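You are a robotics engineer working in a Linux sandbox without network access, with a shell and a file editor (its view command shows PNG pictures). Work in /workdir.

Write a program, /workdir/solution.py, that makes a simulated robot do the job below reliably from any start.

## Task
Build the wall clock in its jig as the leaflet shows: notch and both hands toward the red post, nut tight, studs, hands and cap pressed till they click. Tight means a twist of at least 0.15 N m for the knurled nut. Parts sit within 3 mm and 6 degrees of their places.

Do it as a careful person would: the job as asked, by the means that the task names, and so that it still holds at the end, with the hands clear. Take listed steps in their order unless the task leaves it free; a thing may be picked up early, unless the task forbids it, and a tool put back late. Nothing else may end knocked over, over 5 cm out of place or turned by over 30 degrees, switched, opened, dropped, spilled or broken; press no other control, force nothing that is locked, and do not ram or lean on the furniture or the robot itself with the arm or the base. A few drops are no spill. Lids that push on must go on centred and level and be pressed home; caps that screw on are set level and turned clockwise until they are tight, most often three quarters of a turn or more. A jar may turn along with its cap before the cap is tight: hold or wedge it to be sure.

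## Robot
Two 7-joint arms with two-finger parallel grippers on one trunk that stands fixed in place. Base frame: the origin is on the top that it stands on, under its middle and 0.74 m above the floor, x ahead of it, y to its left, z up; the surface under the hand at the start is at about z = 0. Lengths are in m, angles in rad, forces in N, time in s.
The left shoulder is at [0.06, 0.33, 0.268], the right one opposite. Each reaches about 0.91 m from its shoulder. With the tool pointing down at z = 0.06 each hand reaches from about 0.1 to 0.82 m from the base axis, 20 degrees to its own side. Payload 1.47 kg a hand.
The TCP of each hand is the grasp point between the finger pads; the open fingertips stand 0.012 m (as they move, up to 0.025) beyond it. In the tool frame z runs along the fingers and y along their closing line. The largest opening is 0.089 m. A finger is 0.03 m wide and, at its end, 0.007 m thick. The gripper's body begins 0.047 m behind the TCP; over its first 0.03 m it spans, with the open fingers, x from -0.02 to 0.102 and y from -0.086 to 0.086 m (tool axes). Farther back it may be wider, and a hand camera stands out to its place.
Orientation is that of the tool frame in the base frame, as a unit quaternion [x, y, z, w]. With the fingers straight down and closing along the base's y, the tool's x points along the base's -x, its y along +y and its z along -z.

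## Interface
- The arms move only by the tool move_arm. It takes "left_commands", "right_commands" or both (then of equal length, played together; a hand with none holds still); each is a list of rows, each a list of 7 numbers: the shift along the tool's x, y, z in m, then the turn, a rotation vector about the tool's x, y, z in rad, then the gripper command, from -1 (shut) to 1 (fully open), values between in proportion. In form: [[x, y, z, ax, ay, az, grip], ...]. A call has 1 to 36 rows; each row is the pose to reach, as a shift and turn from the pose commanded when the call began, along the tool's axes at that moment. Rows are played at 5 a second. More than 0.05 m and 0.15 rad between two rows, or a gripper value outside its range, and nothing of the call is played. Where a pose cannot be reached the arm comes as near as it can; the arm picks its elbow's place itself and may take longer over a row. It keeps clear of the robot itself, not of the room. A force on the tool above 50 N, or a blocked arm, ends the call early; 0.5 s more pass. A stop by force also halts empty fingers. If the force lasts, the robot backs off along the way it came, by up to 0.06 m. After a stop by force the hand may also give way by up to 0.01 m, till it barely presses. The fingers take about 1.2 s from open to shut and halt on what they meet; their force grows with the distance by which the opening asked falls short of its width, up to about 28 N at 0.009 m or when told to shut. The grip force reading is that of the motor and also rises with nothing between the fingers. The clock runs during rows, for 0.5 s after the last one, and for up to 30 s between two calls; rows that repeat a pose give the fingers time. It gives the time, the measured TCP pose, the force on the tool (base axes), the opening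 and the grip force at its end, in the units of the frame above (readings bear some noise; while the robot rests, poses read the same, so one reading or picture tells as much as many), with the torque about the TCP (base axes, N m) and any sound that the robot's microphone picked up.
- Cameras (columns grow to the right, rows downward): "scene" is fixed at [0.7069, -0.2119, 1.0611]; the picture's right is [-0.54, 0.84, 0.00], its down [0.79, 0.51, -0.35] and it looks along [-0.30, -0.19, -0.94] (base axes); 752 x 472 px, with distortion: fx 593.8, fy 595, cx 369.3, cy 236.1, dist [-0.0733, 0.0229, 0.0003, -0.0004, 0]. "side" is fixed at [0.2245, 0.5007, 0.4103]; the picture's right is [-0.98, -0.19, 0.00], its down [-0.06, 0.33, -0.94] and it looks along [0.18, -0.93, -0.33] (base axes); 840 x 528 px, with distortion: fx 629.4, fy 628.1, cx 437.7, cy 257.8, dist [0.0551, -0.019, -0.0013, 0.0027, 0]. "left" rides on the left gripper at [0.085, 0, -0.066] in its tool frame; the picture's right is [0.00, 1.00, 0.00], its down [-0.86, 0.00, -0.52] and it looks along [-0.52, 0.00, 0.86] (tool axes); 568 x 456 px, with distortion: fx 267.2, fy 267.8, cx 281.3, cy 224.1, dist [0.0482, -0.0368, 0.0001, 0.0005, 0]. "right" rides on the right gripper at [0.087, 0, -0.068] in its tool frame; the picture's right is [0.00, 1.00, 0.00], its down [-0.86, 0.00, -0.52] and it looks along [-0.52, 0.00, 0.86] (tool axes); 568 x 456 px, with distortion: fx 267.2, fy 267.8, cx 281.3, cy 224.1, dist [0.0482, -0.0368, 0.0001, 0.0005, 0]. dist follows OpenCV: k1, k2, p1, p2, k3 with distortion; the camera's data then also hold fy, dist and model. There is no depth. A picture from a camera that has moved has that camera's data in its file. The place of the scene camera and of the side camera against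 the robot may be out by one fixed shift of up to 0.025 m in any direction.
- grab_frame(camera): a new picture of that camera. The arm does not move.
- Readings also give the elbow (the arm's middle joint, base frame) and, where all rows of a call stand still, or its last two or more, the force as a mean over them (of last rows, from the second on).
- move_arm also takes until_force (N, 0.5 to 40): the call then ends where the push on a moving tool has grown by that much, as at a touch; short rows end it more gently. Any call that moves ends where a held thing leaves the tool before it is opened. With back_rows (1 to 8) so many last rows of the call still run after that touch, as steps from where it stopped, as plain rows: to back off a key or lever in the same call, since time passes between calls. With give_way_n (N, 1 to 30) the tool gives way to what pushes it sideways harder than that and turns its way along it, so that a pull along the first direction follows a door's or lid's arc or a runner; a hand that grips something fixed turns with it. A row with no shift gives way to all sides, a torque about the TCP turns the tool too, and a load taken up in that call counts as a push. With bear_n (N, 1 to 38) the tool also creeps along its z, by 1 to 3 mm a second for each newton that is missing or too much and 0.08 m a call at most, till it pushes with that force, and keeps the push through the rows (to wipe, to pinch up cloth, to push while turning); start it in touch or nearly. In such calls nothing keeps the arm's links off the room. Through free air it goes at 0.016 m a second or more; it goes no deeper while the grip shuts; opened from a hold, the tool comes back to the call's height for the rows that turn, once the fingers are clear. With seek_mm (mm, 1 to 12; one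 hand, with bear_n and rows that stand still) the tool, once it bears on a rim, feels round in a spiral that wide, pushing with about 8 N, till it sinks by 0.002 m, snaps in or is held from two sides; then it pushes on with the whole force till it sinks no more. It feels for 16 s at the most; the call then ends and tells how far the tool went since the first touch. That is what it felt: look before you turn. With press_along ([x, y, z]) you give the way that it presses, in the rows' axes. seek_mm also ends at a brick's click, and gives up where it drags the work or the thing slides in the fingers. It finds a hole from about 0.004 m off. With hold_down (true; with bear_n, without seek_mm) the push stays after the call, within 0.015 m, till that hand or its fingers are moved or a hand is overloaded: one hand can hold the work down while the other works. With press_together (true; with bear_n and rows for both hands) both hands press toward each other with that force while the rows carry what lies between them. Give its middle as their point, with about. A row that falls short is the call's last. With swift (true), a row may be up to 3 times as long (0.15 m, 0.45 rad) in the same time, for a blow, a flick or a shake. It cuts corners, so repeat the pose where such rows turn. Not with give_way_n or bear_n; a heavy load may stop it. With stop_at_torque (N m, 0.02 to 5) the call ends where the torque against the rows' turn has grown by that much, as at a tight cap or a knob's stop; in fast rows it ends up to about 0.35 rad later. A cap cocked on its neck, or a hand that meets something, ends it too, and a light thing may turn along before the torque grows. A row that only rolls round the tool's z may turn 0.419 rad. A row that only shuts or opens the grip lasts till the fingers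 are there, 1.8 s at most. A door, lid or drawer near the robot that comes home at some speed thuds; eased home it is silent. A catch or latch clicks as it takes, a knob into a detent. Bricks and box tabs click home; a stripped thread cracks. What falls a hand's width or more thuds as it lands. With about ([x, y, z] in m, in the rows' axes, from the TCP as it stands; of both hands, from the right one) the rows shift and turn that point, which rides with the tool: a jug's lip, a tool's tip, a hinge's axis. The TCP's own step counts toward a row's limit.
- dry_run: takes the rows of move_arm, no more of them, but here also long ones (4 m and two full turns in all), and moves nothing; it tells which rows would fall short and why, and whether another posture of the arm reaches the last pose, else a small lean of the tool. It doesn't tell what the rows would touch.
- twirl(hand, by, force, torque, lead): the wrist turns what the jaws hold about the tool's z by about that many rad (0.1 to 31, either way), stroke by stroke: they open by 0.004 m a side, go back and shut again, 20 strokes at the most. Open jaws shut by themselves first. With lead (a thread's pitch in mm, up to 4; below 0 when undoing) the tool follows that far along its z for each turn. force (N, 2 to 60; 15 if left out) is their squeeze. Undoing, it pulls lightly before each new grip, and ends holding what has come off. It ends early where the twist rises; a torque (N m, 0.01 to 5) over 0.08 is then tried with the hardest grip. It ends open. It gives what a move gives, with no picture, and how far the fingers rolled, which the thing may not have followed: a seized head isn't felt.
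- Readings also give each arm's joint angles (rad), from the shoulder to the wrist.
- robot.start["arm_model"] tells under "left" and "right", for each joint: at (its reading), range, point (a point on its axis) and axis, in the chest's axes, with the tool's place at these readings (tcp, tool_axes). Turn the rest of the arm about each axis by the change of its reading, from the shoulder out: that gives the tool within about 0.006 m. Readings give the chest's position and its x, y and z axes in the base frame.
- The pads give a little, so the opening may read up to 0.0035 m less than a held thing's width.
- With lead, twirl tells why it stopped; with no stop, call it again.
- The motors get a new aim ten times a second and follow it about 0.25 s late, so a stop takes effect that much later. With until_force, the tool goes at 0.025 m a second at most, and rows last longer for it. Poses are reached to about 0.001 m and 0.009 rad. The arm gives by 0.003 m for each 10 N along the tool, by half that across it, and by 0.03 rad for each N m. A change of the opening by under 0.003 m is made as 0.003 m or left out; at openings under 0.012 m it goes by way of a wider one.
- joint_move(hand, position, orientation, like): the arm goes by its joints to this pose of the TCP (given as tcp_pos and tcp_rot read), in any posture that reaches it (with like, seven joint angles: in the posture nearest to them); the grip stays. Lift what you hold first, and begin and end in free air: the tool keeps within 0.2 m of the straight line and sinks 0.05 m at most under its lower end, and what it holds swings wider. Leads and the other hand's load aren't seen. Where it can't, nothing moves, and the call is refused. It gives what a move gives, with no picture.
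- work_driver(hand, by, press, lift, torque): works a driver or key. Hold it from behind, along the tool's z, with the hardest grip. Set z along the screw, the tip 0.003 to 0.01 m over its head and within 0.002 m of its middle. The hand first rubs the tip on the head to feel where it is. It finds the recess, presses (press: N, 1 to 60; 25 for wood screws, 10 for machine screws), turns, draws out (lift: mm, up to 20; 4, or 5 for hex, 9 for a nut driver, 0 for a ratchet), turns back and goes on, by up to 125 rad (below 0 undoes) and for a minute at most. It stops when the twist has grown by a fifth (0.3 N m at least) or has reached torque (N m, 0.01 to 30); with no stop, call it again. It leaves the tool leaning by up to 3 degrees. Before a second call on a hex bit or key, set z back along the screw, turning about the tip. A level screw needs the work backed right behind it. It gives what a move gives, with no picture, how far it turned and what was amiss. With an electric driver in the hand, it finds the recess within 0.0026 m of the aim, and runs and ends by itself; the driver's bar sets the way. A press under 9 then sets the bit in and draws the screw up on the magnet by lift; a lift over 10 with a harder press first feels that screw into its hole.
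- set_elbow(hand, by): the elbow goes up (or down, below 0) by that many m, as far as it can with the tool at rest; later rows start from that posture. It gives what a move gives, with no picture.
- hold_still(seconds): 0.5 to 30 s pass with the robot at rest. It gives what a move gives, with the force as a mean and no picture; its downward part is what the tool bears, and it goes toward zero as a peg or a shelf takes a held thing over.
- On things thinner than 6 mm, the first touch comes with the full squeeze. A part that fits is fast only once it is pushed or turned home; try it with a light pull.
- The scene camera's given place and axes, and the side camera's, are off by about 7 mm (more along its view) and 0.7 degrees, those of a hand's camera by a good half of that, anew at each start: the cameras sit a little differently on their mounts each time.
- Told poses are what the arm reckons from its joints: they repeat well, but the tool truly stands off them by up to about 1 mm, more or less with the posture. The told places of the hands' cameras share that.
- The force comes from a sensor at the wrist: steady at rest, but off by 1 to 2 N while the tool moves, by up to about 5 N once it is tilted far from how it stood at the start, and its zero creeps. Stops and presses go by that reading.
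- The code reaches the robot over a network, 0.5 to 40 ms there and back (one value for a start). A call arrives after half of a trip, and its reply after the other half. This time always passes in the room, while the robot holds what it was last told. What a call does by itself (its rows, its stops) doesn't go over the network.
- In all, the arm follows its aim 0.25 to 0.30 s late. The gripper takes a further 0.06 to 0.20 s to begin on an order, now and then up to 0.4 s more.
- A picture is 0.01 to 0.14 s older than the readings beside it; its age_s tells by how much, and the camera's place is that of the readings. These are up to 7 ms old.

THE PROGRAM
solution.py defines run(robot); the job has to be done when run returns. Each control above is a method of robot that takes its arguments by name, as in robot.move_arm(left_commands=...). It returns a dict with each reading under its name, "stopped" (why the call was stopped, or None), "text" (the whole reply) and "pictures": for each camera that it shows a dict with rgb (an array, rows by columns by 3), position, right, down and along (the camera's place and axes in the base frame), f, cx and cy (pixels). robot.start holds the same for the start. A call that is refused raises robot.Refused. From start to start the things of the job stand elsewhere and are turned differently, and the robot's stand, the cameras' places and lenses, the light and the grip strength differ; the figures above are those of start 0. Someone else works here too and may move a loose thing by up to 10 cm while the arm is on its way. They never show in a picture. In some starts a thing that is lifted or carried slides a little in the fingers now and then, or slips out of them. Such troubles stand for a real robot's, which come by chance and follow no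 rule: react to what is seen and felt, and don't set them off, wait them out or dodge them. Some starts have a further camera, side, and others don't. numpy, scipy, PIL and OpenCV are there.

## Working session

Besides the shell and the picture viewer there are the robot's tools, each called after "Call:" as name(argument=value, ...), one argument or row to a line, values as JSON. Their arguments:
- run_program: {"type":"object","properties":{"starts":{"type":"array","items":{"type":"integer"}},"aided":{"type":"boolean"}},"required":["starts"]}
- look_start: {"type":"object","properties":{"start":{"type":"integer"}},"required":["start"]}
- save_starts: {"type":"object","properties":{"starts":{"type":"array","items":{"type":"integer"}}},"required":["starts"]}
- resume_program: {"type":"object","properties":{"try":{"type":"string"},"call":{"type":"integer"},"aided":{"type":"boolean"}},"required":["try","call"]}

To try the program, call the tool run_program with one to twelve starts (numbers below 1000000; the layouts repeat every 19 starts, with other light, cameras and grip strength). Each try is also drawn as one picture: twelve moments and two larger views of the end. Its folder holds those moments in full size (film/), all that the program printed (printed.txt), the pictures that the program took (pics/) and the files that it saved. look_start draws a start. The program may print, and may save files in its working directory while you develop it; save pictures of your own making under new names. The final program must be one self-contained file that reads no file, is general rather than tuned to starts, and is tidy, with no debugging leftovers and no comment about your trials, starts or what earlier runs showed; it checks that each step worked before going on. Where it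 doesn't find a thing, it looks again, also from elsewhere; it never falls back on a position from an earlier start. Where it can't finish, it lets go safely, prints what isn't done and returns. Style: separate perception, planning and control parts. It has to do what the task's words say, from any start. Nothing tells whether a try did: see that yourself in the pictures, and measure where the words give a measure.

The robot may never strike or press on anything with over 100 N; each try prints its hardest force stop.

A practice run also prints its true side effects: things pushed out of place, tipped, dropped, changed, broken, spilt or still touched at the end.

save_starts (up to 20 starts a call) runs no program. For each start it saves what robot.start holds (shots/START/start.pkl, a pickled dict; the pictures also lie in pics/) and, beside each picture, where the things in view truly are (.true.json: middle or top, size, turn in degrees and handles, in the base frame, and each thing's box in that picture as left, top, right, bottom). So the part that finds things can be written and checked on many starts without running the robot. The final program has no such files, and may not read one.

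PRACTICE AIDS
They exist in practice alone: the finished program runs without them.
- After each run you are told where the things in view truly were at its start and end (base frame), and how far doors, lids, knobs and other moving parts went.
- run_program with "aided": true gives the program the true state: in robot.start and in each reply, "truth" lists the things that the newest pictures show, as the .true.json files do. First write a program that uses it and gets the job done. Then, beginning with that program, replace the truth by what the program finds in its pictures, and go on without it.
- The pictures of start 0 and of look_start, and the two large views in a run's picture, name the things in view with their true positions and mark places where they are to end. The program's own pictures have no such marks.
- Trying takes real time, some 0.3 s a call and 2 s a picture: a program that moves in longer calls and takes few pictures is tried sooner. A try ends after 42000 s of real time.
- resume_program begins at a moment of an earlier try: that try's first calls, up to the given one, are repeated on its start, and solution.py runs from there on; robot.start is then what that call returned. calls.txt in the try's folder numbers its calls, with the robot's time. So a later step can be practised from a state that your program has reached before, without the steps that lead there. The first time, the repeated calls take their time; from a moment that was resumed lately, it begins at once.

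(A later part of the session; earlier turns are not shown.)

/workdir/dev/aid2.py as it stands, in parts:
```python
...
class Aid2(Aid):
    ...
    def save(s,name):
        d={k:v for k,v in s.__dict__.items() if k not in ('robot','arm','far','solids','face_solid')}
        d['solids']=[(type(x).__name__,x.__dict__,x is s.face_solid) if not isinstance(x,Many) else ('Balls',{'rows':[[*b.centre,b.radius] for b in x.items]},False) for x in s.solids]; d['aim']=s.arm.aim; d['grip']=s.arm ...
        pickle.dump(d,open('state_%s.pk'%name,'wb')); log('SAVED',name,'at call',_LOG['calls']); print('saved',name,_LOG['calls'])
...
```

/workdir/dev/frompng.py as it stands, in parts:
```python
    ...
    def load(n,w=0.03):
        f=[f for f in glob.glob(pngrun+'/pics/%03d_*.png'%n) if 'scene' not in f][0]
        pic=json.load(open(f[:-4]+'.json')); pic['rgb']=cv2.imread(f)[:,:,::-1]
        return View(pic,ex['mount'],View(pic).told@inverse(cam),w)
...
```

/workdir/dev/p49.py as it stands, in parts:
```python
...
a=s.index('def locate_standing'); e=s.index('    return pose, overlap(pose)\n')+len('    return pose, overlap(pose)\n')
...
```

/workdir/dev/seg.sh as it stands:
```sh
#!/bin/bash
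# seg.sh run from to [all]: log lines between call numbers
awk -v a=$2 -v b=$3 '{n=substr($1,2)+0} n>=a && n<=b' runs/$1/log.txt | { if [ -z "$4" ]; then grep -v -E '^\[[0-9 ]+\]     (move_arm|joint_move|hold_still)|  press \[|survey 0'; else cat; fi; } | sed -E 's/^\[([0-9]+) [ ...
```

Call:
run_program(
  starts=[299,308,280,289,295,298],
)

```text
start 299: the program ran to its end; ended at 143 s after 91 calls; force stops 0; side effects: none; picture: runs/082_start299/film.png
truly, at the start (base frame, m): steel hanger middle [0.252, 0.154, 0.023], turned 135.0 degrees; rubber washer middle [0.382, 0.283, 0.024], turned -135.0 degrees; poured clock face middle [0.7, 0.596, 0.043], turned -137.0 degrees; brass washer middle [0.345, 0.246, 0.023], turned -135.0 degrees; knurled nut middle [0.458, 0.003, 0.005], turned 177.0 degrees; hour stud middle [0.188, 0.319, 0.006], turned -94.0 degrees; hour stud middle [0.199, 0.276, 0.006], turned -21.0 degrees; hour stud middle [0.465, 0.358, 0.016], turned 161.0 degrees; hour stud middle [0.502, 0.166, 0.006], turned 156.0 degrees; short hour hand middle [0.403, 0.224, 0.026], turned 135.0 degrees; long minute hand middle [0.318, 0.139, 0.026], turned 135.0 degrees; white cap middle [0.53, 0.236, 0.006], turned 6.0 degrees; clock movement middle [0.498, 0.393, 0.075], turned -135.0 degrees; leaflet middle [0.708, 0.133, 0.133], turned -135.0 degrees; parts board middle [0.315, 0.209, 0.011], turned -135.0 degrees
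truly, at the end (base frame, m): steel hanger middle [0.252, 0.154, 0.023], turned 135.0 degrees; rubber washer middle [0.382, 0.283, 0.024], turned -135.0 degrees; poured clock face middle [0.7, 0.596, 0.043], turned -137.0 degrees; brass washer middle [0.345, 0.246, 0.023], turned -135.0 degrees; knurled nut middle [0.458, 0.003, 0.005], turned 177.0 degrees; hour stud middle [0.188, 0.319, 0.006], turned -94.0 degrees; hour stud middle [0.199, 0.276, 0.006], turned -21.0 degrees; hour stud middle [0.444, 0.139, 0.006], turned 149.0 degrees; hour stud middle [0.502, 0.166, 0.006], turned 156.0 degrees; short hour hand middle [0.403, 0.224, 0.026], turned 135.0 degrees; long minute hand middle [0.318, 0.139, 0.026], turned 135.0 degrees; white cap middle [0.53, 0.236, 0.006], turned 6.0 degrees; parts board middle [0.315, 0.209, 0.011], turned -135.0 degrees; leaflet middle [0.708, 0.133, 0.133], turned -135.0 degrees; clock movement middle [0.498, 0.393, 0.075], turned -135.0 degrees

start 308: the program ran to its end; ended at 212 s after 141 calls; force stops 0; side effects: none; picture: runs/082_start308/film.png
truly, at the start (base frame, m): steel hanger middle [0.252, 0.154, 0.023], turned 135.0 degrees; rubber washer middle [0.382, 0.283, 0.024], turned -135.0 degrees; poured clock face middle [0.603, 0.543, 0.043], turned -120.0 degrees; brass washer middle [0.345, 0.246, 0.023], turned -135.0 degrees; knurled nut middle [0.569, 0.292, 0.011], turned 152.0 degrees; hour stud middle [0.209, 0.096, 0.006], turned 74.0 degrees; hour stud middle [0.56, 0.366, 0.016], turned -178.0 degrees; hour stud middle [0.075, 0.138, 0.006], turned -109.0 degrees; hour stud middle [0.203, 0.412, 0.006], turned -74.0 degrees; short hour hand middle [0.403, 0.224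, 0.026], turned 135.0 degrees; long minute hand middle [0.318, 0.139, 0.026], turned 135.0 degrees; white cap middle [0.47, 0.197, 0.006], turned -157.0 degrees; parts board middle [0.315, 0.209, 0.011], turned -135.0 degrees; clock movement middle [0.498, 0.393, 0.075], turned -135.0 degrees; leaflet middle [0.694, 0.184, 0.133], turned -146.0 degrees
truly, at the end (base frame, m): steel hanger middle [0.252, 0.154, 0.023], turned 135.0 degrees; rubber washer middle [0.382, 0.283, 0.024], turned -135.0 degrees; poured clock face middle [0.603, 0.543, 0.043], turned -120.0 degrees; brass washer middle [0.345, 0.246, 0.023], turned -135.0 degrees; knurled nut middle [0.697, 0.364, 0.005], turned -162.0 degrees; hour stud middle [0.209, 0.096, 0.006], turned 74.0 degrees; hour stud middle [0.694, 0.425, 0.006], turned -174.0 degrees; hour stud middle [0.075, 0.138, 0.006], turned -109.0 degrees; hour stud middle [0.203, 0.412, 0.006], turned -74.0 degrees; short hour hand middle [0.403, 0.224, 0.026], turned 135.0 degrees; long minute hand middle [0.318, 0.139, 0.026], turned 135.0 degrees; white cap middle [0.47, 0.197, 0.006], turned -157.0 degrees; drying stand middle [0.603, 0.543, 0.02], turned -120.0 degrees; clock movement middle [0.498, 0.393, 0.075], turned -135.0 degrees; leaflet middle [0.694, 0.184, 0.133], turned -146.0 degrees; peg block middle [0.854, 0.748, 0.011], turned -135.0 degrees

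start 280: the program ran to its end; ended at 148 s after 94 calls; force stops 0; side effects: none; picture: runs/082_start280/film.png
truly, at the start (base frame, m): steel hanger middle [0.252, 0.153, 0.023], turned 135.0 degrees; rubber washer middle [0.382, 0.283, 0.024], turned -135.0 degrees; poured clock face middle [0.7, 0.595, 0.043], turned -137.0 degrees; brass washer middle [0.345, 0.246, 0.023], turned -135.0 degrees; knurled nut middle [0.458, 0.003, 0.005], turned 177.0 degrees; hour stud middle [0.188, 0.319, 0.006], turned -94.0 degrees; hour stud middle [0.199, 0.276, 0.006], turned -21.0 degrees; hour stud middle [0.465, 0.358, 0.016], turned 161.0 degrees; hour stud middle [0.503, 0.166, 0.006], turned 155.0 degrees; short hour hand middle [0.403, 0.224, 0.026], turned 135.0 degrees; long minute hand middle [0.319, 0.139, 0.026], turned 135.0 degrees; white cap middle [0.531, 0.236, 0.006], turned 6.0 degrees; clock movement middle [0.499, 0.392, 0.075], turned -135.0 degrees; parts board middle [0.315, 0.209, 0.011], turned -135.0 degrees
truly, at the end (base frame, m): steel hanger middle [0.252, 0.153, 0.023], turned 135.0 degrees; rubber washer middle [0.382, 0.283, 0.024], turned -135.0 degrees; poured clock face middle [0.7, 0.595, 0.043], turned -137.0 degrees; brass washer middle [0.345, 0.246, 0.023], turned -135.0 degrees; knurled nut middle [0.458, 0.003, 0.005], turned 177.0 degrees; hour stud middle [0.188, 0.319, 0.006], turned -94.0 degrees; hour stud middle [0.199, 0.276, 0.006], turned -21.0 degrees; hour stud middle [0.44, 0.136, 0.006], turned -25.0 degrees; hour stud middle [0.503, 0.166, 0.006], turned 155.0 degrees; short hour hand middle [0.403, 0.224, 0.026], turned 135.0 degrees; long minute hand middle [0.319, 0.139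, 0.026], turned 135.0 degrees; white cap middle [0.531, 0.236, 0.006], turned 6.0 degrees; parts board middle [0.315, 0.209, 0.011], turned -135.0 degrees; leaflet middle [0.708, 0.133, 0.133], turned -135.0 degrees; clock movement middle [0.499, 0.392, 0.075], turned -135.0 degrees

start 289: the program ran to its end; ended at 209 s after 141 calls; force stops 0; side effects: none; picture: runs/082_start289/film.png
truly, at the start (base frame, m): steel hanger middle [0.252, 0.154, 0.023], turned 135.0 degrees; rubber washer middle [0.382, 0.283, 0.024], turned -135.0 degrees; poured clock face middle [0.603, 0.543, 0.043], turned -120.0 degrees; brass washer middle [0.345, 0.246, 0.023], turned -135.0 degrees; knurled nut middle [0.569, 0.292, 0.011], turned 152.0 degrees; hour stud middle [0.209, 0.096, 0.006], turned 74.0 degrees; hour stud middle [0.56, 0.366, 0.016], turned -178.0 degrees; hour stud middle [0.075, 0.138, 0.006], turned -109.0 degrees; hour stud middle [0.203, 0.412, 0.006], turned -74.0 degrees; short hour hand middle [0.403, 0.224, 0.026], turned 135.0 degrees; long minute hand middle [0.318, 0.139, 0.026], turned 135.0 degrees; white cap middle [0.47, 0.197, 0.006], turned -157.0 degrees; clock movement middle [0.498, 0.393, 0.075], turned -135.0 degrees; parts board middle [0.315, 0.209, 0.011], turned -135.0 degrees; leaflet middle [0.694, 0.184, 0.133], turned -146.0 degrees
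truly, at the end (base frame, m): steel hanger middle [0.252, 0.154, 0.023], turned 135.0 degrees; rubber washer middle [0.382, 0.283, 0.024], turned -135.0 degrees; poured clock face middle [0.603, 0.543, 0.043], turned -120.0 degrees; brass washer middle [0.345, 0.246, 0.023], turned -135.0 degrees; knurled nut middle [0.697, 0.365, 0.005], turned -162.0 degrees; hour stud middle [0.209, 0.096, 0.006], turned 74.0 degrees; hour stud middle [0.693, 0.425, 0.006], turned -173.0 degrees; hour stud middle [0.075, 0.138, 0.006], turned -109.0 degrees; hour stud middle [0.203, 0.412, 0.006], turned -74.0 degrees; short hour hand middle [0.403, 0.224, 0.026], turned 135.0 degrees; long minute hand middle [0.318, 0.139, 0.026], turned 135.0 degrees; white cap middle [0.47, 0.197, 0.006], turned -157.0 degrees; drying stand middle [0.603, 0.543, 0.02], turned -120.0 degrees; clock movement middle [0.498, 0.393, 0.075], turned -135.0 degrees; leaflet middle [0.694, 0.184, 0.133], turned -146.0 degrees; white tip cap middle [0.806, 0.731, 0.025], turned -135.0 degrees

start 295: the program ran to its end; ended at 222 s after 154 calls; force stops 0; side effects: none; picture: runs/082_start295/film.png
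truly, at the start (base frame, m): steel hanger middle [0.297, -0.101, 0.023], turned 19.0 degrees; rubber washer middle [0.357, -0.274, 0.024], turned 109.0 degrees; poured clock face middle [0.697, -0.592, 0.043], turned 160.0 degrees; brass washer middle [0.34, -0.225, 0.023], turned 109.0 degrees; knurled nut middle [0.576, -0.333, 0.005], turned -109.0 degrees; hour stud middle [0.52, -0.472, 0.016], turned 61.0 degrees; hour stud middle [0.536, -0.408, 0.016], turned 153.0 degrees; hour stud middle [0.231, -0.309, 0.006], turned -144.0 degrees; hour stud middle [0.521, -0.257, 0.006], turned -173.0 degrees; short hour hand middle [0.295, -0.268, 0.026], turned 19.0 degrees; long minute hand middle [0.255, -0.154, 0.026], turned 19.0 degrees; white cap middle [0.568, -0.472, 0.006], turned 41.0 degrees; clock movement middle [0.463, -0.428, 0.075], turned 135.0 degrees; parts board middle [0.32, -0.181, 0.011], turned 109.0 degrees; leaflet middle [0.278, -0.676, 0.133], turned 148.0 degrees
truly, at the end (base frame, m): steel hanger middle [0.297, -0.101, 0.023], turned 19.0 degrees; rubber washer middle [0.357, -0.274, 0.024], turned 109.0 degrees; poured clock face middle [0.697, -0.592, 0.043], turned 160.0 degrees; brass washer middle [0.34, -0.225, 0.023], turned 109.0 degrees; knurled nut middle [0.576, -0.333, 0.005], turned -109.0 degrees; hour stud middle [0.488, -0.626, 0.006], turned -76.0 degrees; hour stud middle [0.646, -0.36, 0.006], turned 136.0 degrees; hour stud middle [0.231, -0.309, 0.006], turned -144.0 degrees; hour stud middle [0.521, -0.257, 0.006], turned -173.0 degrees; short hour hand middle [0.295, -0.268, 0.026], turned 19.0 degrees; long minute hand middle [0.255, -0.154, 0.026], turned 19.0 degrees; white cap middle [0.562, -0.611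, 0.006], turned 40.0 degrees; leaflet middle [0.278, -0.676, 0.133], turned 148.0 degrees; clock movement middle [0.463, -0.428, 0.075], turned 135.0 degrees; white tip cap middle [0.802, -0.735, 0.025], turned 135.0 degrees; navy tip cap middle [0.787, -0.783, 0.025], turned 135.0 degrees

start 298: the program ran to its end; ended at 392 s after 249 calls; force stops 0; side effects: none; picture: runs/082_start298/film.png
truly, at the start (base frame, m): steel hanger middle [0.147, 0.015, 0.023], turned 129.0 degrees; rubber washer middle [0.289, 0.13, 0.024], turned -141.0 degrees; poured clock face middle [0.47, 0.443, 0.043], turned -129.0 degrees; brass washer middle [0.249, 0.097, 0.023], turned -141.0 degrees; knurled nut middle [0.4, 0.213, 0.015], turned 147.0 degrees; hour stud middle [0.297, 0.402, 0.006], turned 173.0 degrees; hour stud middle [0.261, 0.304, 0.006], turned 56.0 degrees; hour stud middle [0.375, 0.125, 0.008], turned -119.0 degrees; hour stud middle [0.106, -0.12, 0.006], turned -22.0 degrees; short hour hand middle [0.305, 0.069, 0.026], turned 129.0 degrees; long minute hand middle [0.211, -0.006, 0.026], turned 129.0 degrees; white cap middle [0.414, 0.256, 0.016], turned -124.0 degrees; leaflet middle [0.549, 0.028, 0.133], turned -132.0 degrees; clock movement middle [0.357, 0.251, 0.075], turned -135.0 degrees; parts board middle [0.215, 0.063, 0.011], turned -141.0 degrees
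truly, at the end (base frame, m): steel hanger middle [0.147, 0.015, 0.023], turned 129.0 degrees; rubber washer middle [0.289, 0.13, 0.024], turned -141.0 degrees; poured clock face middle [0.47, 0.443, 0.043], turned -129.0 degrees; brass washer middle [0.249, 0.097, 0.023], turned -141.0 degrees; knurled nut middle [0.556, 0.251, 0.005], turned 133.0 degrees; hour stud middle [0.332, 0.478, 0.006], turned 36.0 degrees; hour stud middle [0.272, 0.503, 0.006], turned -165.0 degrees; hour stud middle [0.333, 0.0, 0.006], turned -34.0 degrees; hour stud middle [0.106, -0.12, 0.006], turned -22.0 degrees; short hour hand middle [0.305, 0.069, 0.026], turned 129.0 degrees; long minute hand middle [0.211, -0.006, 0.026], turned 129.0 degrees; white cap middle [0.414, 0.256, 0.016], turned -124.0 degrees; clock movement middle [0.357, 0.251, 0.075], turned -135.0 degrees; leaflet middle [0.549, 0.028, 0.133], turned -132.0 degrees; parts board middle [0.215, 0.063, 0.011], turned -141.0 degrees
```

```bash
cd /workdir && grep -h "held \|TROUBLE\|DRAG\|NO WAY\|take: " runs/082_start*/log.txt | cut -c1-200; echo; grep -v "^ *[0-9]* *[0-9.]* *\(move_arm\|hold\|grab\|joint\|dry\)" runs/082_start298/log.txt | cut -c1-200 | tail -80
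```

```text
[78 128 130]   take: touched True short -2.18
[82 132 133]   held [ 9.07  2.48 20.24] 16.5 pull 0.4
[74 121 125] TROUBLE making room
[93 143 141]   take: touched False short -4.98
[97 147 145]   held [-16.36  -0.35  21.54] 24.3 pull 0.5
[125 189 185]   take: touched True short -2.78
[129 192 188]   held [-5.92 -1.81 18.87] 15.6 pull 0.09999999999999996
[78 122 131]   take: touched True short -2.48
[82 126 134]   held [10.63  0.42 20.66] 11.5 pull -0.10000000000000005
[110 163 168]   take: touched True short -2.38
[114 167 171]   held [-0.18  0.11 25.32] 12.8 pull 0.5
[139 203 204]   take: touched True short -1.08
[143 206 208]   held [ 5.08 -0.14 22.13] 12.0 pull 0.3
[71 144 161]   take: touched True short -1.0
[75 148 164]   held [10.88  0.48 20.07] 12.1 pull 0.19106729782512122
[92 172 187] NO WAY 0 0
[92 172 187] TROUBLE making room
[118 214 222]   take: touched True short -0.22
[122 218 225]   held [10.93  1.29 21.17] 12.1 pull 0.04059662489526056
[151 257 259]   take: touched True short -1.58
[155 261 263]   held [-0.34  0.17 23.96] 24.6 pull 0.8
[184 303 306]   take: touched True short -3.08
[188 307 309]   held [-13.2    0.14  15.1 ] 11.7 pull -0.19999999999999996
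[207 336 339] NO WAY 0 0
[207 336 339] TROUBLE making room
[216 350 351] NO WAY 0 0
[216 350 351] TROUBLE making room
[226 363 363] NO WAY 0 0
[226 363 363] TROUBLE making room
[236 376 376] NO WAY 0 0
[236 376 376] TROUBLE making room
[246 390 387] NO WAY 0 0
[246 390 387] TROUBLE making room
[75 123 131]   take: touched True short -0.78
[79 126 134]   held [-9.49 -2.09 20.41] 16.5 pull 0.39999999999999997
[73 122 123] TROUBLE making room
[91 144 139]   take: touched False short -4.78
[95 148 143]   held [-15.32  -0.13  21.58] 24.4 pull 0.5
[125 192 183]   take: touched True short -1.48
[129 195 187]   held [-6.17 -1.54 18.79] 15.6 pull 0.49999999999999994

[181 298 303]     move_arm  p [365.6 117.4  42.9]  F [ 0.5  0.1 -0.4] w 20.3 
[182 299 304]     move_arm  p [365.6 116.   43. ]  F [0.6 0.1 0. ] w 20.3 
[183 300 304]     move_arm  p [365.8 116.9  42.6]  F [ 0.7  0.4 -0.4] w 20.3 
[184 303 306]     move_arm {'until_force': 2.5} p [366.3 116.4  25. ] OFF [ 0.18 -0.3  -1.92] 0.006 F [ 0.   0.3 -0.1] w 20.3 stopped in row 10 (left hand): the force on the tool changed by as much as
[184 303 306]   take: touched True short -3.08
[185 304 307]     move_arm  p [365.9 116.6  26.1]  F [ 0.3  0.  -0.6] w 20.3 
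[186 305 307]     move_arm  p [365.9 116.6  26. ]  F [ 0.3  0.  -0.5] w 11.7 
[187 306 308]     hold_still {'seconds': 0.5} p [365.9 116.6  26. ]  F [ 0.5  0.1 -0.5] w 11.7 
[188 307 309]     move_arm  p [364.9 116.4  34.7]  F [ 0.1  0.3 -0.2] w 11.7 
[188 307 309]   held [-13.2    0.14  15.1 ] 11.7 pull -0.19999999999999996
[189 308 310]     move_arm  p [365.4 116.6  62.9]  F [ 0.2  0.3 -0.3] w 11.7 
[190 309 311]     move_arm  p [365.3 117.   85.2]  F [ 0.7  0.3 -0.8] w 11.7 
[191 314 318]     joint_move  p [352.7  37.9  85.4]  F [ 0.1  0.3 -0.2] w 11.7 
[192 315 320]     joint_move  p [352.7  37.9  46.1]  F [-0.2  0.4 -0.7] w 11.7 
[194 317 322]     move_arm {'until_force': 5} p [334.5   7.6  35.6]  F [ 0.4  0.6 -0.5] w 11.7 
[195 320 324]     move_arm {'until_force': 2.5} p [335.5   7.2  27.1] OFF [ 1.99 -0.48 -1.15] 0.003 F [ 0.3 -0.1  0. ] w 11.7 stopped in row 11 (left hand): the force on the tool changed by as much as
[196 321 325]     move_arm  p [335.4   7.2  27.1]  F [ 0.4 -0.1 -0.1] w 19.1 
[197 322 326]     move_arm  p [352.6  38.4  45.5]  F [ 0.6 -0.1 -0.4] w 19.1 
[198 323 327]     joint_move  p [352.4  38.8 146.1]  F [ 0.3 -0.1  0.2] w 19.1 
[199 326 328]     joint_move  p [413.8 281.9 195.6]  F [ 0.6  0.5 -0.4] w 19.1 
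[200 327 329]     joint_move  p [412.9 281.9  94.5]  F [-0.4  0.1 -0.3] w 19.1 
[201 328 329]     hold_still {'seconds': 0.5} p [413.2 281.9  94.9]  F [-0.2  0.3 -0.1] w 19.1 
[203 330 332]     joint_move  p [411.6 254.6 139.1]  F [ 0.   0.5 -0.4] w 19.1 
[204 331 333]     joint_move  p [411.7 255.   98.6]  F [ 0.1 -0.1  0. ] w 19.1 
[205 332 333]     hold_still {'seconds': 0.5} p [412.  255.1  99.3]  F [ 0.5 -0.1  0.1] w 19.1 
[206 332 334] inspect cap 2 [0.25 0.08 0.06] [0. 0. 1.] 0.1393548387096774
[207 336 339]     move_arm  p [412.1 254.9  99.2]  F [0.4 0.2 0.2] w 40.6 
[207 336 339] NO WAY 0 0
[207 336 339] RAISED the arm found no way to the cap
[207 336 339] TROUBLE making room
[208 338 340]     move_arm  p [411.7 254.7 159.5]  F [ 0.3  0.1 -0.4] w 40.6 
[209 340 342]     joint_move  p [413.9 281.9  95.1]  F [ 0.9 -0.1 -0.4] w 40.6 
[210 342 342]     hold_still {'seconds': 0.5} p [413.9 281.9  95.1]  F [ 0.2  0.4 -0.3] w 40.6 
[212 344 344]     joint_move  p [412.5 255.1 139.1]  F [-0.1 -0.1 -0.4] w 40.6 
[213 345 345]     joint_move  p [411.7 254.9  99.1]  F [ 0.3  0.  -0.7] w 40.6 
[214 346 346]     hold_still {'seconds': 0.5} p [412.2 254.8  99.3]  F [ 0.1 -0.2 -0.2] w 40.6 
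[215 346 347] inspect cap 2 [-0.22 -0.1   0.09] [-0.  0.  1.] 0.12387096774193547
[216 350 351]     move_arm  p [412.2 254.8  99.3]  F [ 0.4 -0.1 -0.3] w 40.6 
[216 350 351] NO WAY 0 0
[216 350 351] RAISED the arm found no way to the cap
[216 350 351] TROUBLE making room
[217 351 352]     move_arm  p [412.1 254.9 158.9]  F [ 0.4  0.4 -0.5] w 40.6 
[218 353 353]     joint_move  p [400.1 233.   94.9]  F [ 0.   0.3 -0.1] w 40.6 
[219 354 354]     hold_still {'seconds': 0.5} p [400.2 233.1  95.1]  F [0.2 0.  0. ] w 40.6 
[221 355 355]     joint_move  p [399.9 232.9 135.7]  F [ 0.3  0.  -0.5] w 40.6 
[222 358 357]     joint_move  p [400.4 278.2 134.6]  F [ 0.2  0.4 -0.7] w 40.6 
[223 359 357]     joint_move  p [401.4 278.7  94.8]  F [ 0.3  0.2 -0.2] w 40.6 
[224 360 358]     hold_still {'seconds': 0.5} p [400.4 278.6  95.1]  F [ 0.3  0.2 -0.1] w 40.6 
[225 360 359] inspect cap 2 [ 0.31 -0.12  0.13] [0. 0. 1.] 0.12387096774193547
[226 363 363]     move_arm  p [400.4 278.6  95. ]  F [ 0.5  0.2 -0.1] w 40.6 
[226 363 363] NO WAY 0 0
[226 363 363] RAISED the arm found no way to the cap
[226 363 363] TROUBLE making room
[227 365 364]     move_arm  p [400.7 278.1 157. ]  F [ 0.1  0.3 -0.7] w 40.6 
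[228 366 365]     joint_move  p [400.5 278.1  95.3]  F [ 0.   0.2 -0.2] w 40.6 
[229 367 365]     hold_still {'seconds': 0.5} p [400.6 278.1  95.1]  F [ 0.   0.1 -0.1] w 40.6 
[231 368 367]     joint_move  p [400.3 278.  135.5]  F [ 0.7  0.4 -0.1] w 40.6 
[232 371 369]     joint_move  p [400.7 232.9 135.4]  F [ 0.5 -0.1 -0.5] w 40.6 
[233 372 370]     joint_move  p [400.2 232.4  95.2]  F [0.5 0.4 0. ] w 40.6 
[234 373 370]     hold_still {'seconds': 0.5} p [400.5 232.5  95.1]  F [ 0.6  0.1 -0.1] w 40.6 
[235 373 371] inspect cap 2 [0.13 0.16 0.23] [0. 0. 1.] 0.11612903225806452
[236 376 376]     move_arm  p [400.6 232.5  95.1]  F [ 0.3  0.1 -0.2] w 40.6 
[236 376 376] NO WAY 0 0
[236 376 376] RAISED the arm found no way to the cap
[236 376 376] TROUBLE making room
[237 378 376]     move_arm  p [400.2 232.6 157.3]  F [ 0.5  0.6 -0.3] w 40.6 
[238 379 377]     joint_move  p [400.7 232.6  95.1]  F [ 0.6  0.1 -0.2] w 40.6 
[239 380 378]     hold_still {'seconds': 0.5} p [400.8 232.7  95.3]  F [ 0.5  0.1 -0.3] w 40.6 
[241 381 379]     joint_move  p [400.8 232.4 135.4]  F [ 0.1  0.2 -0.2] w 40.6 
[242 384 381]     joint_move  p [401.4 278.3 134.9]  F [ 0.3  0.5 -0.4] w 40.6 
[243 385 382]     joint_move  p [400.9 278.9  95.7]  F [ 0.4 -0.2 -0.4] w 40.6 
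[244 386 382]     hold_still {'seconds': 0.5} p [401.  278.6  96.1]  F [ 0.4  0.  -0.1] w 40.6 
[245 386 383] inspect cap 2 [-0.22 -0.21 -0.37] [0. 0. 1.] 0.1006451612903226
[246 390 387]     move_arm  p [401.  278.6  96.1]  F [ 0.3  0.2 -0.3] w 40.6 
[246 390 387] NO WAY 0 0
[246 390 387] RAISED the arm found no way to the cap
[246 390 387] TROUBLE making room
[247 391 388]     move_arm  p [401.1 278.3 156.9]  F [ 0.2  0.3 -0.5] w 40.6 
[248 392 389]     move_arm  p [401.1 278.7 226.6]  F [ 0.   0.  -0.4] w 40.6 
[248 392 389] END
```

```bash
cd /workdir && W=200 bash dev/seg.sh 082_start308 58 96 all | cut -c1-220; grep -h "TROUBLE\|RAISED" runs/073_start298/log.txt | head; cat dev/t104.py; cat dev/t103.py
```

```text
58 joint_move p [534.9 379. 95.5] F [ 0.1 -0.1 0. ] w 29.6 
59 hold_still {'seconds': 0.5} p [534.8 378.7 95.7] F [ 0. -0.1 -0.1] w 29.6 
61 joint_move p [534.1 353.1 135.8] F [ 0. -0.2 -0.2] w 29.6 
62 joint_move p [534. 353.4 95.4] F [-0.2 -0.3 -0.1] w 29.6 
63 hold_still {'seconds': 0.5} p [534. 353.5 95.7] F [ 0. -0.4 -0.1] w 29.6 
64 inspect stud 2 [-0.07 0.08 0.86] [-0.998 -0.018 -0.047] 0.017
65 move_arm p [534. 353.5 95.6] F [-0.1 -0.3 -0.3] w 24.4 
65 sighting ways 2
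66 joint_move p [533.8 353.4 135. ] F [ 0.2 -0.3 -0.6] w 24.4 
67 joint_move p [606.3 361. 93.1] F [-0.1 -0.1 -0.3] w 24.4 
69 hold_still {'seconds': 0.5} p [606. 360.7 93.2] F [ 0. -0.2 -0.1] w 24.4 
71 move_arm {'until_force': 6} p [561. 359.3 63.1] F [ 0. -0.4 -0.1] w 24.4 
72 hold_still {'seconds': 0.5} p [561. 359.2 63. ] F [ 0.1 -0.4 0.1] w 24.4 
73 relocate [-0.38 -0.35 -1.05] [-0.121 0.190 2.467] 0.506
73 RAISED the stud has moved
73 TROUBLE making room
74 move_arm p [560.8 359.3 155.5] F [ 0.1 -0.3 -0.3] w 24.4 
75 joint_move p [556.1 269.4 90.1] F [ 0. 0.1 -0.3] w 24.4 
76 hold_still {'seconds': 0.5} p [556.1 269.4 90. ] F [ 0. 0. -0.4] w 24.4 
78 joint_move p [542.7 290.5 90.9] F [-0.1 -0.2 -0.2] w 24.4 
79 hold_still {'seconds': 0.5} p [542.7 290.5 90.9] F [-0.1 -0.2 -0.1] w 24.4 
80 inspect nut 2 [ 0.07 -0.87 -1.5 ] [ 0.415 -0.488 0.767] 0.032
81 move_arm p [542.7 290.5 90.9] F [-0.1 -0.2 -0.2] w 32.5 
81 sighting ways 4
82 joint_move p [527.5 278.6 125.6] F [-0.3 0. -0.2] w 32.5 
83 joint_move p [527.9 278.5 85.2] F [-0.2 0.3 -0.2] w 32.5 
85 hold_still {'seconds': 0.5} p [527.5 278.5 85.5] F [ 0.1 -0.3 -0.3] w 32.5 
87 move_arm {'until_force': 6} p [577.3 281.5 55.2] F [-0.2 -0.3 -0.2] w 32.5 
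88 hold_still {'seconds': 0.5} p [577.2 281.4 55.6] F [-0.2 -0.3 -0.2] w 32.5 
89 relocate [0.67 0.13 2.63] [-0.015 -0.205 -0.122] 0.086
90 move_arm p [578.2 281.3 45.3] F [-0.1 -0.3 -0.1] w 32.5 
91 move_arm {'until_force': 2.5} p [577.7 281.4 25.3] F [ 0.1 -0.3 -0.5] w 32.5 
91 take: touched False short -4.78
92 move_arm p [577.5 281.4 30.7] F [ 0. -0.2 -0.4] w 32.5 
93 move_arm p [577.8 281.4 30.4] F [ 0.1 -0.2 -0.3] w 24.4 
94 hold_still {'seconds': 0.5} p [577.8 281.4 30.4] F [ 0. -0.1 -0.4] w 24.4 
95 move_arm p [577.7 281.1 37.3] F [-0.2 -0.2 -0.6] w 24.4 
95 held [-15.32 -0.13 21.58] 24.4 pull 0.5
96 move_arm p [578.4 281.4 65.2] F [-0.3 -0.2 -0.6] w 24.4 
import sys, numpy as np, time
sys.path.insert(0,'dev')
import sol; from sol import *
sol.log=lambda *a:None
class R: pass
np.set_printoptions(precision=0,suppress=True,linewidth=200)
job=sol._restore(R(),f'runs/{sys.argv[1]}/state_{sys.argv[2]}.pk'); b=job.bench; rig=job.rig; N=int(sys.argv[3]); kind=sys.argv[4]
b.loose=[]
def test(item):
    solids=b.obstacles(item)+job.arm.planner.no_hand_zone; best=np.inf
    for gap in (0.008,0.004,0.002):
        g=shifting_grasps(item,b.level_under(item),gap,solids)
        for op in {k.width+k.gap for k in g}:
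            gg=[k for k in g if k.width+k.gap==op]
            best=min(best,(rig.rate([k.chain() for k in gg],0,op,b.obstacles(item))[0]+[k.cost for k in gg]).min())
        if best<3: break
    if np.isinf(best):
        t=time.time(); w=pushes(item,b.level_under(item),solids); c=rig.rate([s.chain()+e.chain()[::-1] for s,e in w],0.0,PUSH_OPENING,b.obstacles(item))[0]+[s.cost for s,e in w]
        if np.isfinite(c).any():
            s,e=w[np.argmin(c)]; print('push',len(w),np.isfinite(c).sum(),round(c.min(),1),(e.tool-s.tool)[:3,3]@b.jig[:3,:3]*1e3,round(time.time()-t,1),end=' '); return 9
    return best
rng=np.random.default_rng(2); res=[]; t0=time.time()
while len(res)<N:
    p=place(b.jig,(rng.uniform(-.08,.12),rng.uniform(-.08,.08),0)); yaw=rng.uniform(-np.pi,np.pi); lv=float(b.level(p,True))
    body,ax,h={'stud':(STUD_BODY,heading(yaw),.006),'cap':(CAP_BODY,Z,.0055),'nut':(NUT_BODY,Z,.0045),'side':(CAP_BODY,heading(yaw),.0065)}[kind]
    item=Item(body,axis_pose(body,p+(lv+h)*Z,ax))
    if distance_to(b.things(),place(item.pose,body.corners)+.0003*Z).min()<0 or distance_to(b.things(),item.centre)<.004: continue
    c=test(item); res.append(c)
    if c>8: print(place(inverse(b.jig),item.centre)*1e3,round(np.degrees(yaw-yaw_of(b.jig)))%360,round(c,1),end='\n',flush=True)
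res=np.array(res); print('\n',kind,'any',np.isfinite(res).mean(),'cost<4.5',(res<4.5).mean(),'each',(time.time()-t0)/N)
import sys, numpy as np, time
sys.path.insert(0,'dev')
import sol; from sol import *
sol.log=lambda *a:None
class R: pass
np.set_printoptions(precision=1,suppress=True,linewidth=200)
job=sol._restore(R(),'runs/079_start299/state_01.pk'); b=job.bench; rig=job.rig
item=min(b.loose,key=lambda i:np.linalg.norm(i.centre-b.jig[:3,3]))
c0=item.centre+np.array([.32,.4,.1])*1e-3
print(place(inverse(b.jig),c0)*1e3)
def test(item):
    solids=b.obstacles(item)+job.arm.planner.no_hand_zone; out=[]
    for gap in (0.008,0.004,0.002):
        g=shifting_grasps(item,b.level_under(item),gap,solids); n=0
        for op in {k.width+k.gap for k in g}:
            n+=np.isfinite(rig.rate([k.chain() for k in g if k.width+k.gap==op],0,op,b.obstacles(item))[0]).sum()
        out.append((len(g),int(n)))
    return out
for ax,d in (((-0.9353,0.3522,-0.0348),0),((-0.9501,0.3097,-0.0369),0),((-0.9353,0.3522,-0.0348),.001),((-0.9353,0.3522,-0.0348),.002)):
    item.pose=axis_pose(STUD_BODY,c0-d*b.jig[:3,1],np.array(ax)); t=time.time(); print(test(item),time.time()-t)
```

```bash
cd /workdir && ls runs/082_start308/*.pkl | sed -n 1,40p | tr '\n' ' '; python3 - <<'EOF'
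import pickle, numpy as np, glob
from PIL import Image
fs=sorted(glob.glob('runs/082_start308/007[0-3]_*.pkl'))
print(fs)
ims=[pickle.load(open(f,'rb'))['pic']['rgb'] for f in fs]
Image.fromarray(np.hstack(ims).astype(np.uint8)).save('view/a.png')
EOF
grep -n "def relocate_item" -A32 src/22_silhouettes.py src/24_search.py
```

```text
runs/082_start308/0007_calibrate.pkl runs/082_start308/0010_calibrate.pkl runs/082_start308/0013_calibrate.pkl runs/082_start308/0016_calibrate.pkl runs/082_start308/0019_calibrate.pkl runs/082_start308/0023_survey.pkl runs/082_start308/0027_survey.pkl runs/082_start308/0031_survey.pkl runs/082_start308/0035_survey.pkl runs/082_start308/0040_survey.pkl runs/082_start308/0044_survey.pkl runs/082_start308/0048_survey.pkl runs/082_start308/0051_survey.pkl runs/082_start308/0054_measure_face.pkl runs/082_start308/0057_measure_face.pkl runs/082_start308/0060_confirm.pkl runs/082_start308/0064_confirm.pkl runs/082_start308/0070_approach.pkl runs/082_start308/0073_approach.pkl runs/082_start308/0077_confirm.pkl runs/082_start308/0080_confirm.pkl runs/082_start308/0086_approach.pkl runs/082_start308/0089_approach.pkl runs/082_start308/0108_confirm.pkl runs/082_start308/0112_confirm.pkl runs/082_start308/0118_approach.pkl runs/082_start308/0121_approach.pkl runs/082_start308/0141_end.pkl ['runs/082_start308/0070_approach.pkl', 'runs/082_start308/0073_approach.pkl']
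src/22_silhouettes.py:190:def relocate_item(views, item, solids):
src/22_silhouettes.py-191-    """The pose of a loose part in new views if it still lies about where it did, and the mismatch; None if unseen."""
src/22_silhouettes.py-192-    patches = [patch for patch in (Patch(view, item.body, item.centre, solids) for view in views) if patch.usable]
src/22_silhouettes.py-193-    if not patches:
src/22_silhouettes.py-194-        return None
src/22_silhouettes.py-195-    if item.body is CAP_BODY:
src/22_silhouettes.py-196-        pose, mismatch = fit_cap([patch.view for patch in patches], item.pose, solids)
src/22_silhouettes.py-197-        axis = pose[:3, 2] * np.sign(pose[:3, 2] @ item.axis)
src/22_silhouettes.py-198-        return axis_pose(CAP_BODY, place(pose, CAP_BODY.middle), axis), mismatch
src/22_silhouettes.py-199-    lying = item.body is STUD_BODY and abs(item.axis[2]) < 0.9
src/22_silhouettes.py-200-    return fit_body(patches, item.body, item.pose, (0.001, 0.001, 0.0005, 0.1 if lying else 0.01, 0.01))
src/22_silhouettes.py-201-
src/22_silhouettes.py-202-
```

View /workdir/view/a.png

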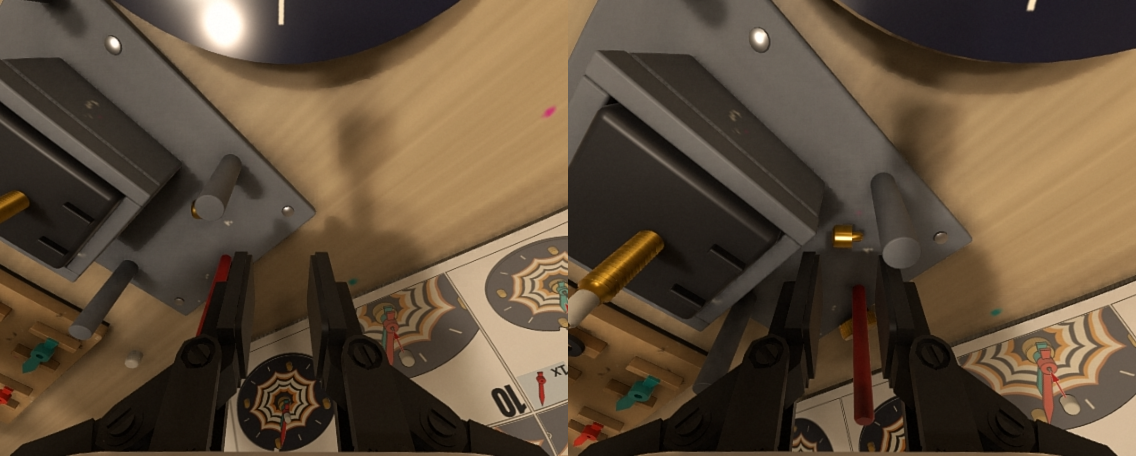

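```bash
cd /workdir && sed -n 1,135p src/22_silhouettes.py
```

```text
# ----------------------------------------------------------------------------------------------------------------------
# Fitting the silhouettes of the small loose parts
# ----------------------------------------------------------------------------------------------------------------------

MISMATCH_LIMIT = 0.2


def yellowness(image):
    """Near 1 on brass, about 0.35 on wood and near 0 on grey, whatever the shade."""
    return 1 - (image[..., 2] + 3) / (image[..., 1] * 0.6 + image[..., 0] * 0.4 + 6)


class Patch:
    """The pixels round a loose part in one view, with the share of each that looks like the part."""

    def __init__(self, view, body, centre, solids):
        self.view = view
        self.scale = scale = view.scale(centre) / (unit(centre - view.eye) @ view.pose[:3, 2]) ** 0.5
        reach = (body.reach + 0.006) * scale
        middle = np.round(view.project(centre))
        steps = np.arange(-int(reach), int(reach) + 1)
        pixels = middle + np.stack(np.meshgrid(steps, steps), -1).reshape(-1, 2)
        pixels = pixels[np.linalg.norm(pixels - middle, axis=1) < reach]
        front = view.eye + view.rays(pixels) * (np.linalg.norm(centre - view.eye) - body.reach)
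        self.pixels = pixels[view.sees(front, solids, 0.001, 0.001)]
        self.usable = len(self.pixels) > 0.5 * len(pixels)
        if not self.usable:
            return
        colours = sample(cv2.GaussianBlur(view.image, (0, 0), 0.5), self.pixels)
        distance = np.linalg.norm(self.pixels - middle, axis=1) / scale
        around, within = distance > body.reach + 0.002, distance < 0.8 * body.reach
        if around.sum() < 20 or within.sum() < 12:
            self.usable = False
            return
        value = yellowness(colours)
        ground = np.percentile(value[around], 70)
        self.yellowness = np.percentile(value[within], 75)
        self.share = np.clip((value - ground) / max(self.yellowness - ground, 0.1) * 1.3 - 0.15, 0, 1)
        glint = colours[:, 1] > 1.12 * np.percentile(colours[around, 1], 90)
        self.weights = np.where(glint & (self.share < 0.6), 0.05, 1.0)

    def depth_in(self, body, pose):
        """How far each pixel lies inside the body's silhouette; below 0 outside."""
        depth = np.full(len(self.pixels), -np.inf)
        for piece in body.pieces:
            hull = cv2.convexHull(self.view.project(place(pose, body.rings(piece))).astype("f"))[:, 0].astype(float)
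            inward = unit((np.roll(hull, -1, 0) - hull)[:, ::-1] * (-1, 1) + 1e-9)
            depth = np.maximum(depth, (self.pixels @ inward.T - (hull * inward).sum(1)).min(1))
        return depth

    def errors(self, body, pose, softness):
        return (0.5 + 0.5 * np.tanh(self.depth_in(body, pose) / softness) - self.share) * self.weights

    def mismatch(self, body, pose):
        """The pixels in and next to the silhouette that contradict it, as a share of its area."""
        depth = self.depth_in(body, pose)
        wrong = np.maximum(np.abs(self.errors(body, pose, 1.0)) - 0.25, 0) / 0.75
        area = (depth > 0).sum()
        return float(wrong[depth > -5].sum() / area) if area > 0.25 * (body.reach * self.scale) ** 2 else 1.0


def fit_body(patches, body, guess, spreads=(0.004, 0.004, 0.004, 0.4, 0.4), steps=(2.5, 1.5, 1.0, 1.0, 1.0)):
    """The pose near the guess at which a body's silhouette fits the patches, and the mismatch that is left.

    `spreads` tells how far it may shift along the base's axes and tilt about its own."""
    spreads, values = np.array(spreads, float), np.zeros(5)
    nudges = np.array([1e-4, 1e-4, 1e-4, 0.01, 0.01]) / spreads

    def pose_for(trial):
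        change = trial * spreads
        return shifted(guess @ turned(np.eye(4), body.middle, (*change[3:], 0)), change[:3])

    for softness in steps:
        def errors(trial):
            return np.concatenate([patch.errors(body, pose_for(trial), softness) for patch in patches]) / 0.6

        error = errors(values)
        slope = np.stack([(errors(values + nudge * axis) - error) / nudge for nudge, axis in zip(nudges, np.eye(5))], 1)
        values -= 1.3 * np.linalg.solve(slope.T @ slope + 1.3 * np.eye(5), slope.T @ error + values)
    pose = pose_for(values)
    return pose, float(np.mean([patch.mismatch(body, pose) for patch in patches]))


def axis_pose(body, middle, axis):
    """The pose that puts a body's middle at a point and its z along an axis."""
    axis = unit(axis)
    across = unit(np.cross(Z, axis)) if abs(axis[2]) < 0.9999 else Y
    return make_pose(middle, np.array([np.cross(across, axis), across, axis]).T) @ make_pose(-body.middle)


def rest_poses(body, centre, level, propped=False):
    """The ways for a body to rest on a level, each with the freedom left to it. A stud may be propped on its pin."""
    turns = np.arange(12) * np.pi / 6
    standing, lying = (0.004, 0.004, 0.0007, 0.01, 0.01), (0.004, 0.004, 0.0007, 0.4, 0.01)
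    if propped:
        ways = [(heading(turn) + 0.81 * Z, lying) for turn in turns]
    elif body is STUD_BODY:
        ways = [(-Z, standing)] + [(heading(turn) - 0.035 * Z, lying) for turn in turns]
    else:
        ways = [(Z, standing)]
    for axis, freedom in ways:
        pose = axis_pose(body, centre, axis)
        yield shifted(pose, (level - body.underside(pose)) * Z), freedom


def fit_cap(views, guess, solids):
    """The cap's pose near the guess, and the mismatch. Only what faces up is fitted; the rest lies in shade."""
    outline = Outline(0.0012)
    if abs(guess[2, 2]) > 0.7:
        outline.circle((0, 0), CAP.radius - 0.00045, CAP.height - 0.0005)
        guess, spreads = axis_pose(CAP_BODY, place(guess, CAP_BODY.middle), Z), (0.004, 0.004, 0.0007, 1e-6, 1e-6, 1e-6)
    else:
        outline.column((0, 0), CAP.radius - 0.0002, 0.001, CAP.height - 0.001)
        arch = [(CAP.radius - 0.0002) * heading(angle) for angle in np.pi + np.linspace(-1.0, 1.0, 6)]
        for start, end in zip(arch, arch[1:]):
            outline.line(start + 0.0004 * Z, end + 0.0004 * Z)
            outline.line(end + (CAP.height - 0.0004) * Z, start + (CAP.height - 0.0004) * Z)
        guess = axis_pose(CAP_BODY, place(guess, CAP_BODY.middle), guess[:3, 2])
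        spreads = (0.0002, 0.004, 0.004, 0.2, 1e-6, 1e-6)
    pose, support = fit_outline(views, outline, guess, solids, spreads, 9, lambda view: 2 * view.image[..., 2], (3, 2, 1.5))
    return pose, 0.48 * (1 - support)


def hole_sign(views, pose):
    """Above 0 as far as the views show the cap's hole at the foot of this pose, below 0 if at its top."""
    signs = [0.0]
    for view, (end, way) in itertools.product(views, ((0.0, -1), (CAP.height, 1))):
        face = pose @ make_pose(end * Z)
        if way * unit(view.eye - face[:3, 3]) @ pose[:3, 2] > 0.35:
            spot, around = (sample(view.image[..., 1], view.project(place(face, points)))
                            for points in ([(0, 0, 0), *ring(0.0006, 0), *ring(0.0012, 0)], ring(0.0032, 0)))
            signs.append(-way * (0.85 - spot.min() / (np.percentile(around, 25) + 1)))
    _LOG['signs'] = signs  #DBG
    return sum(signs)
```

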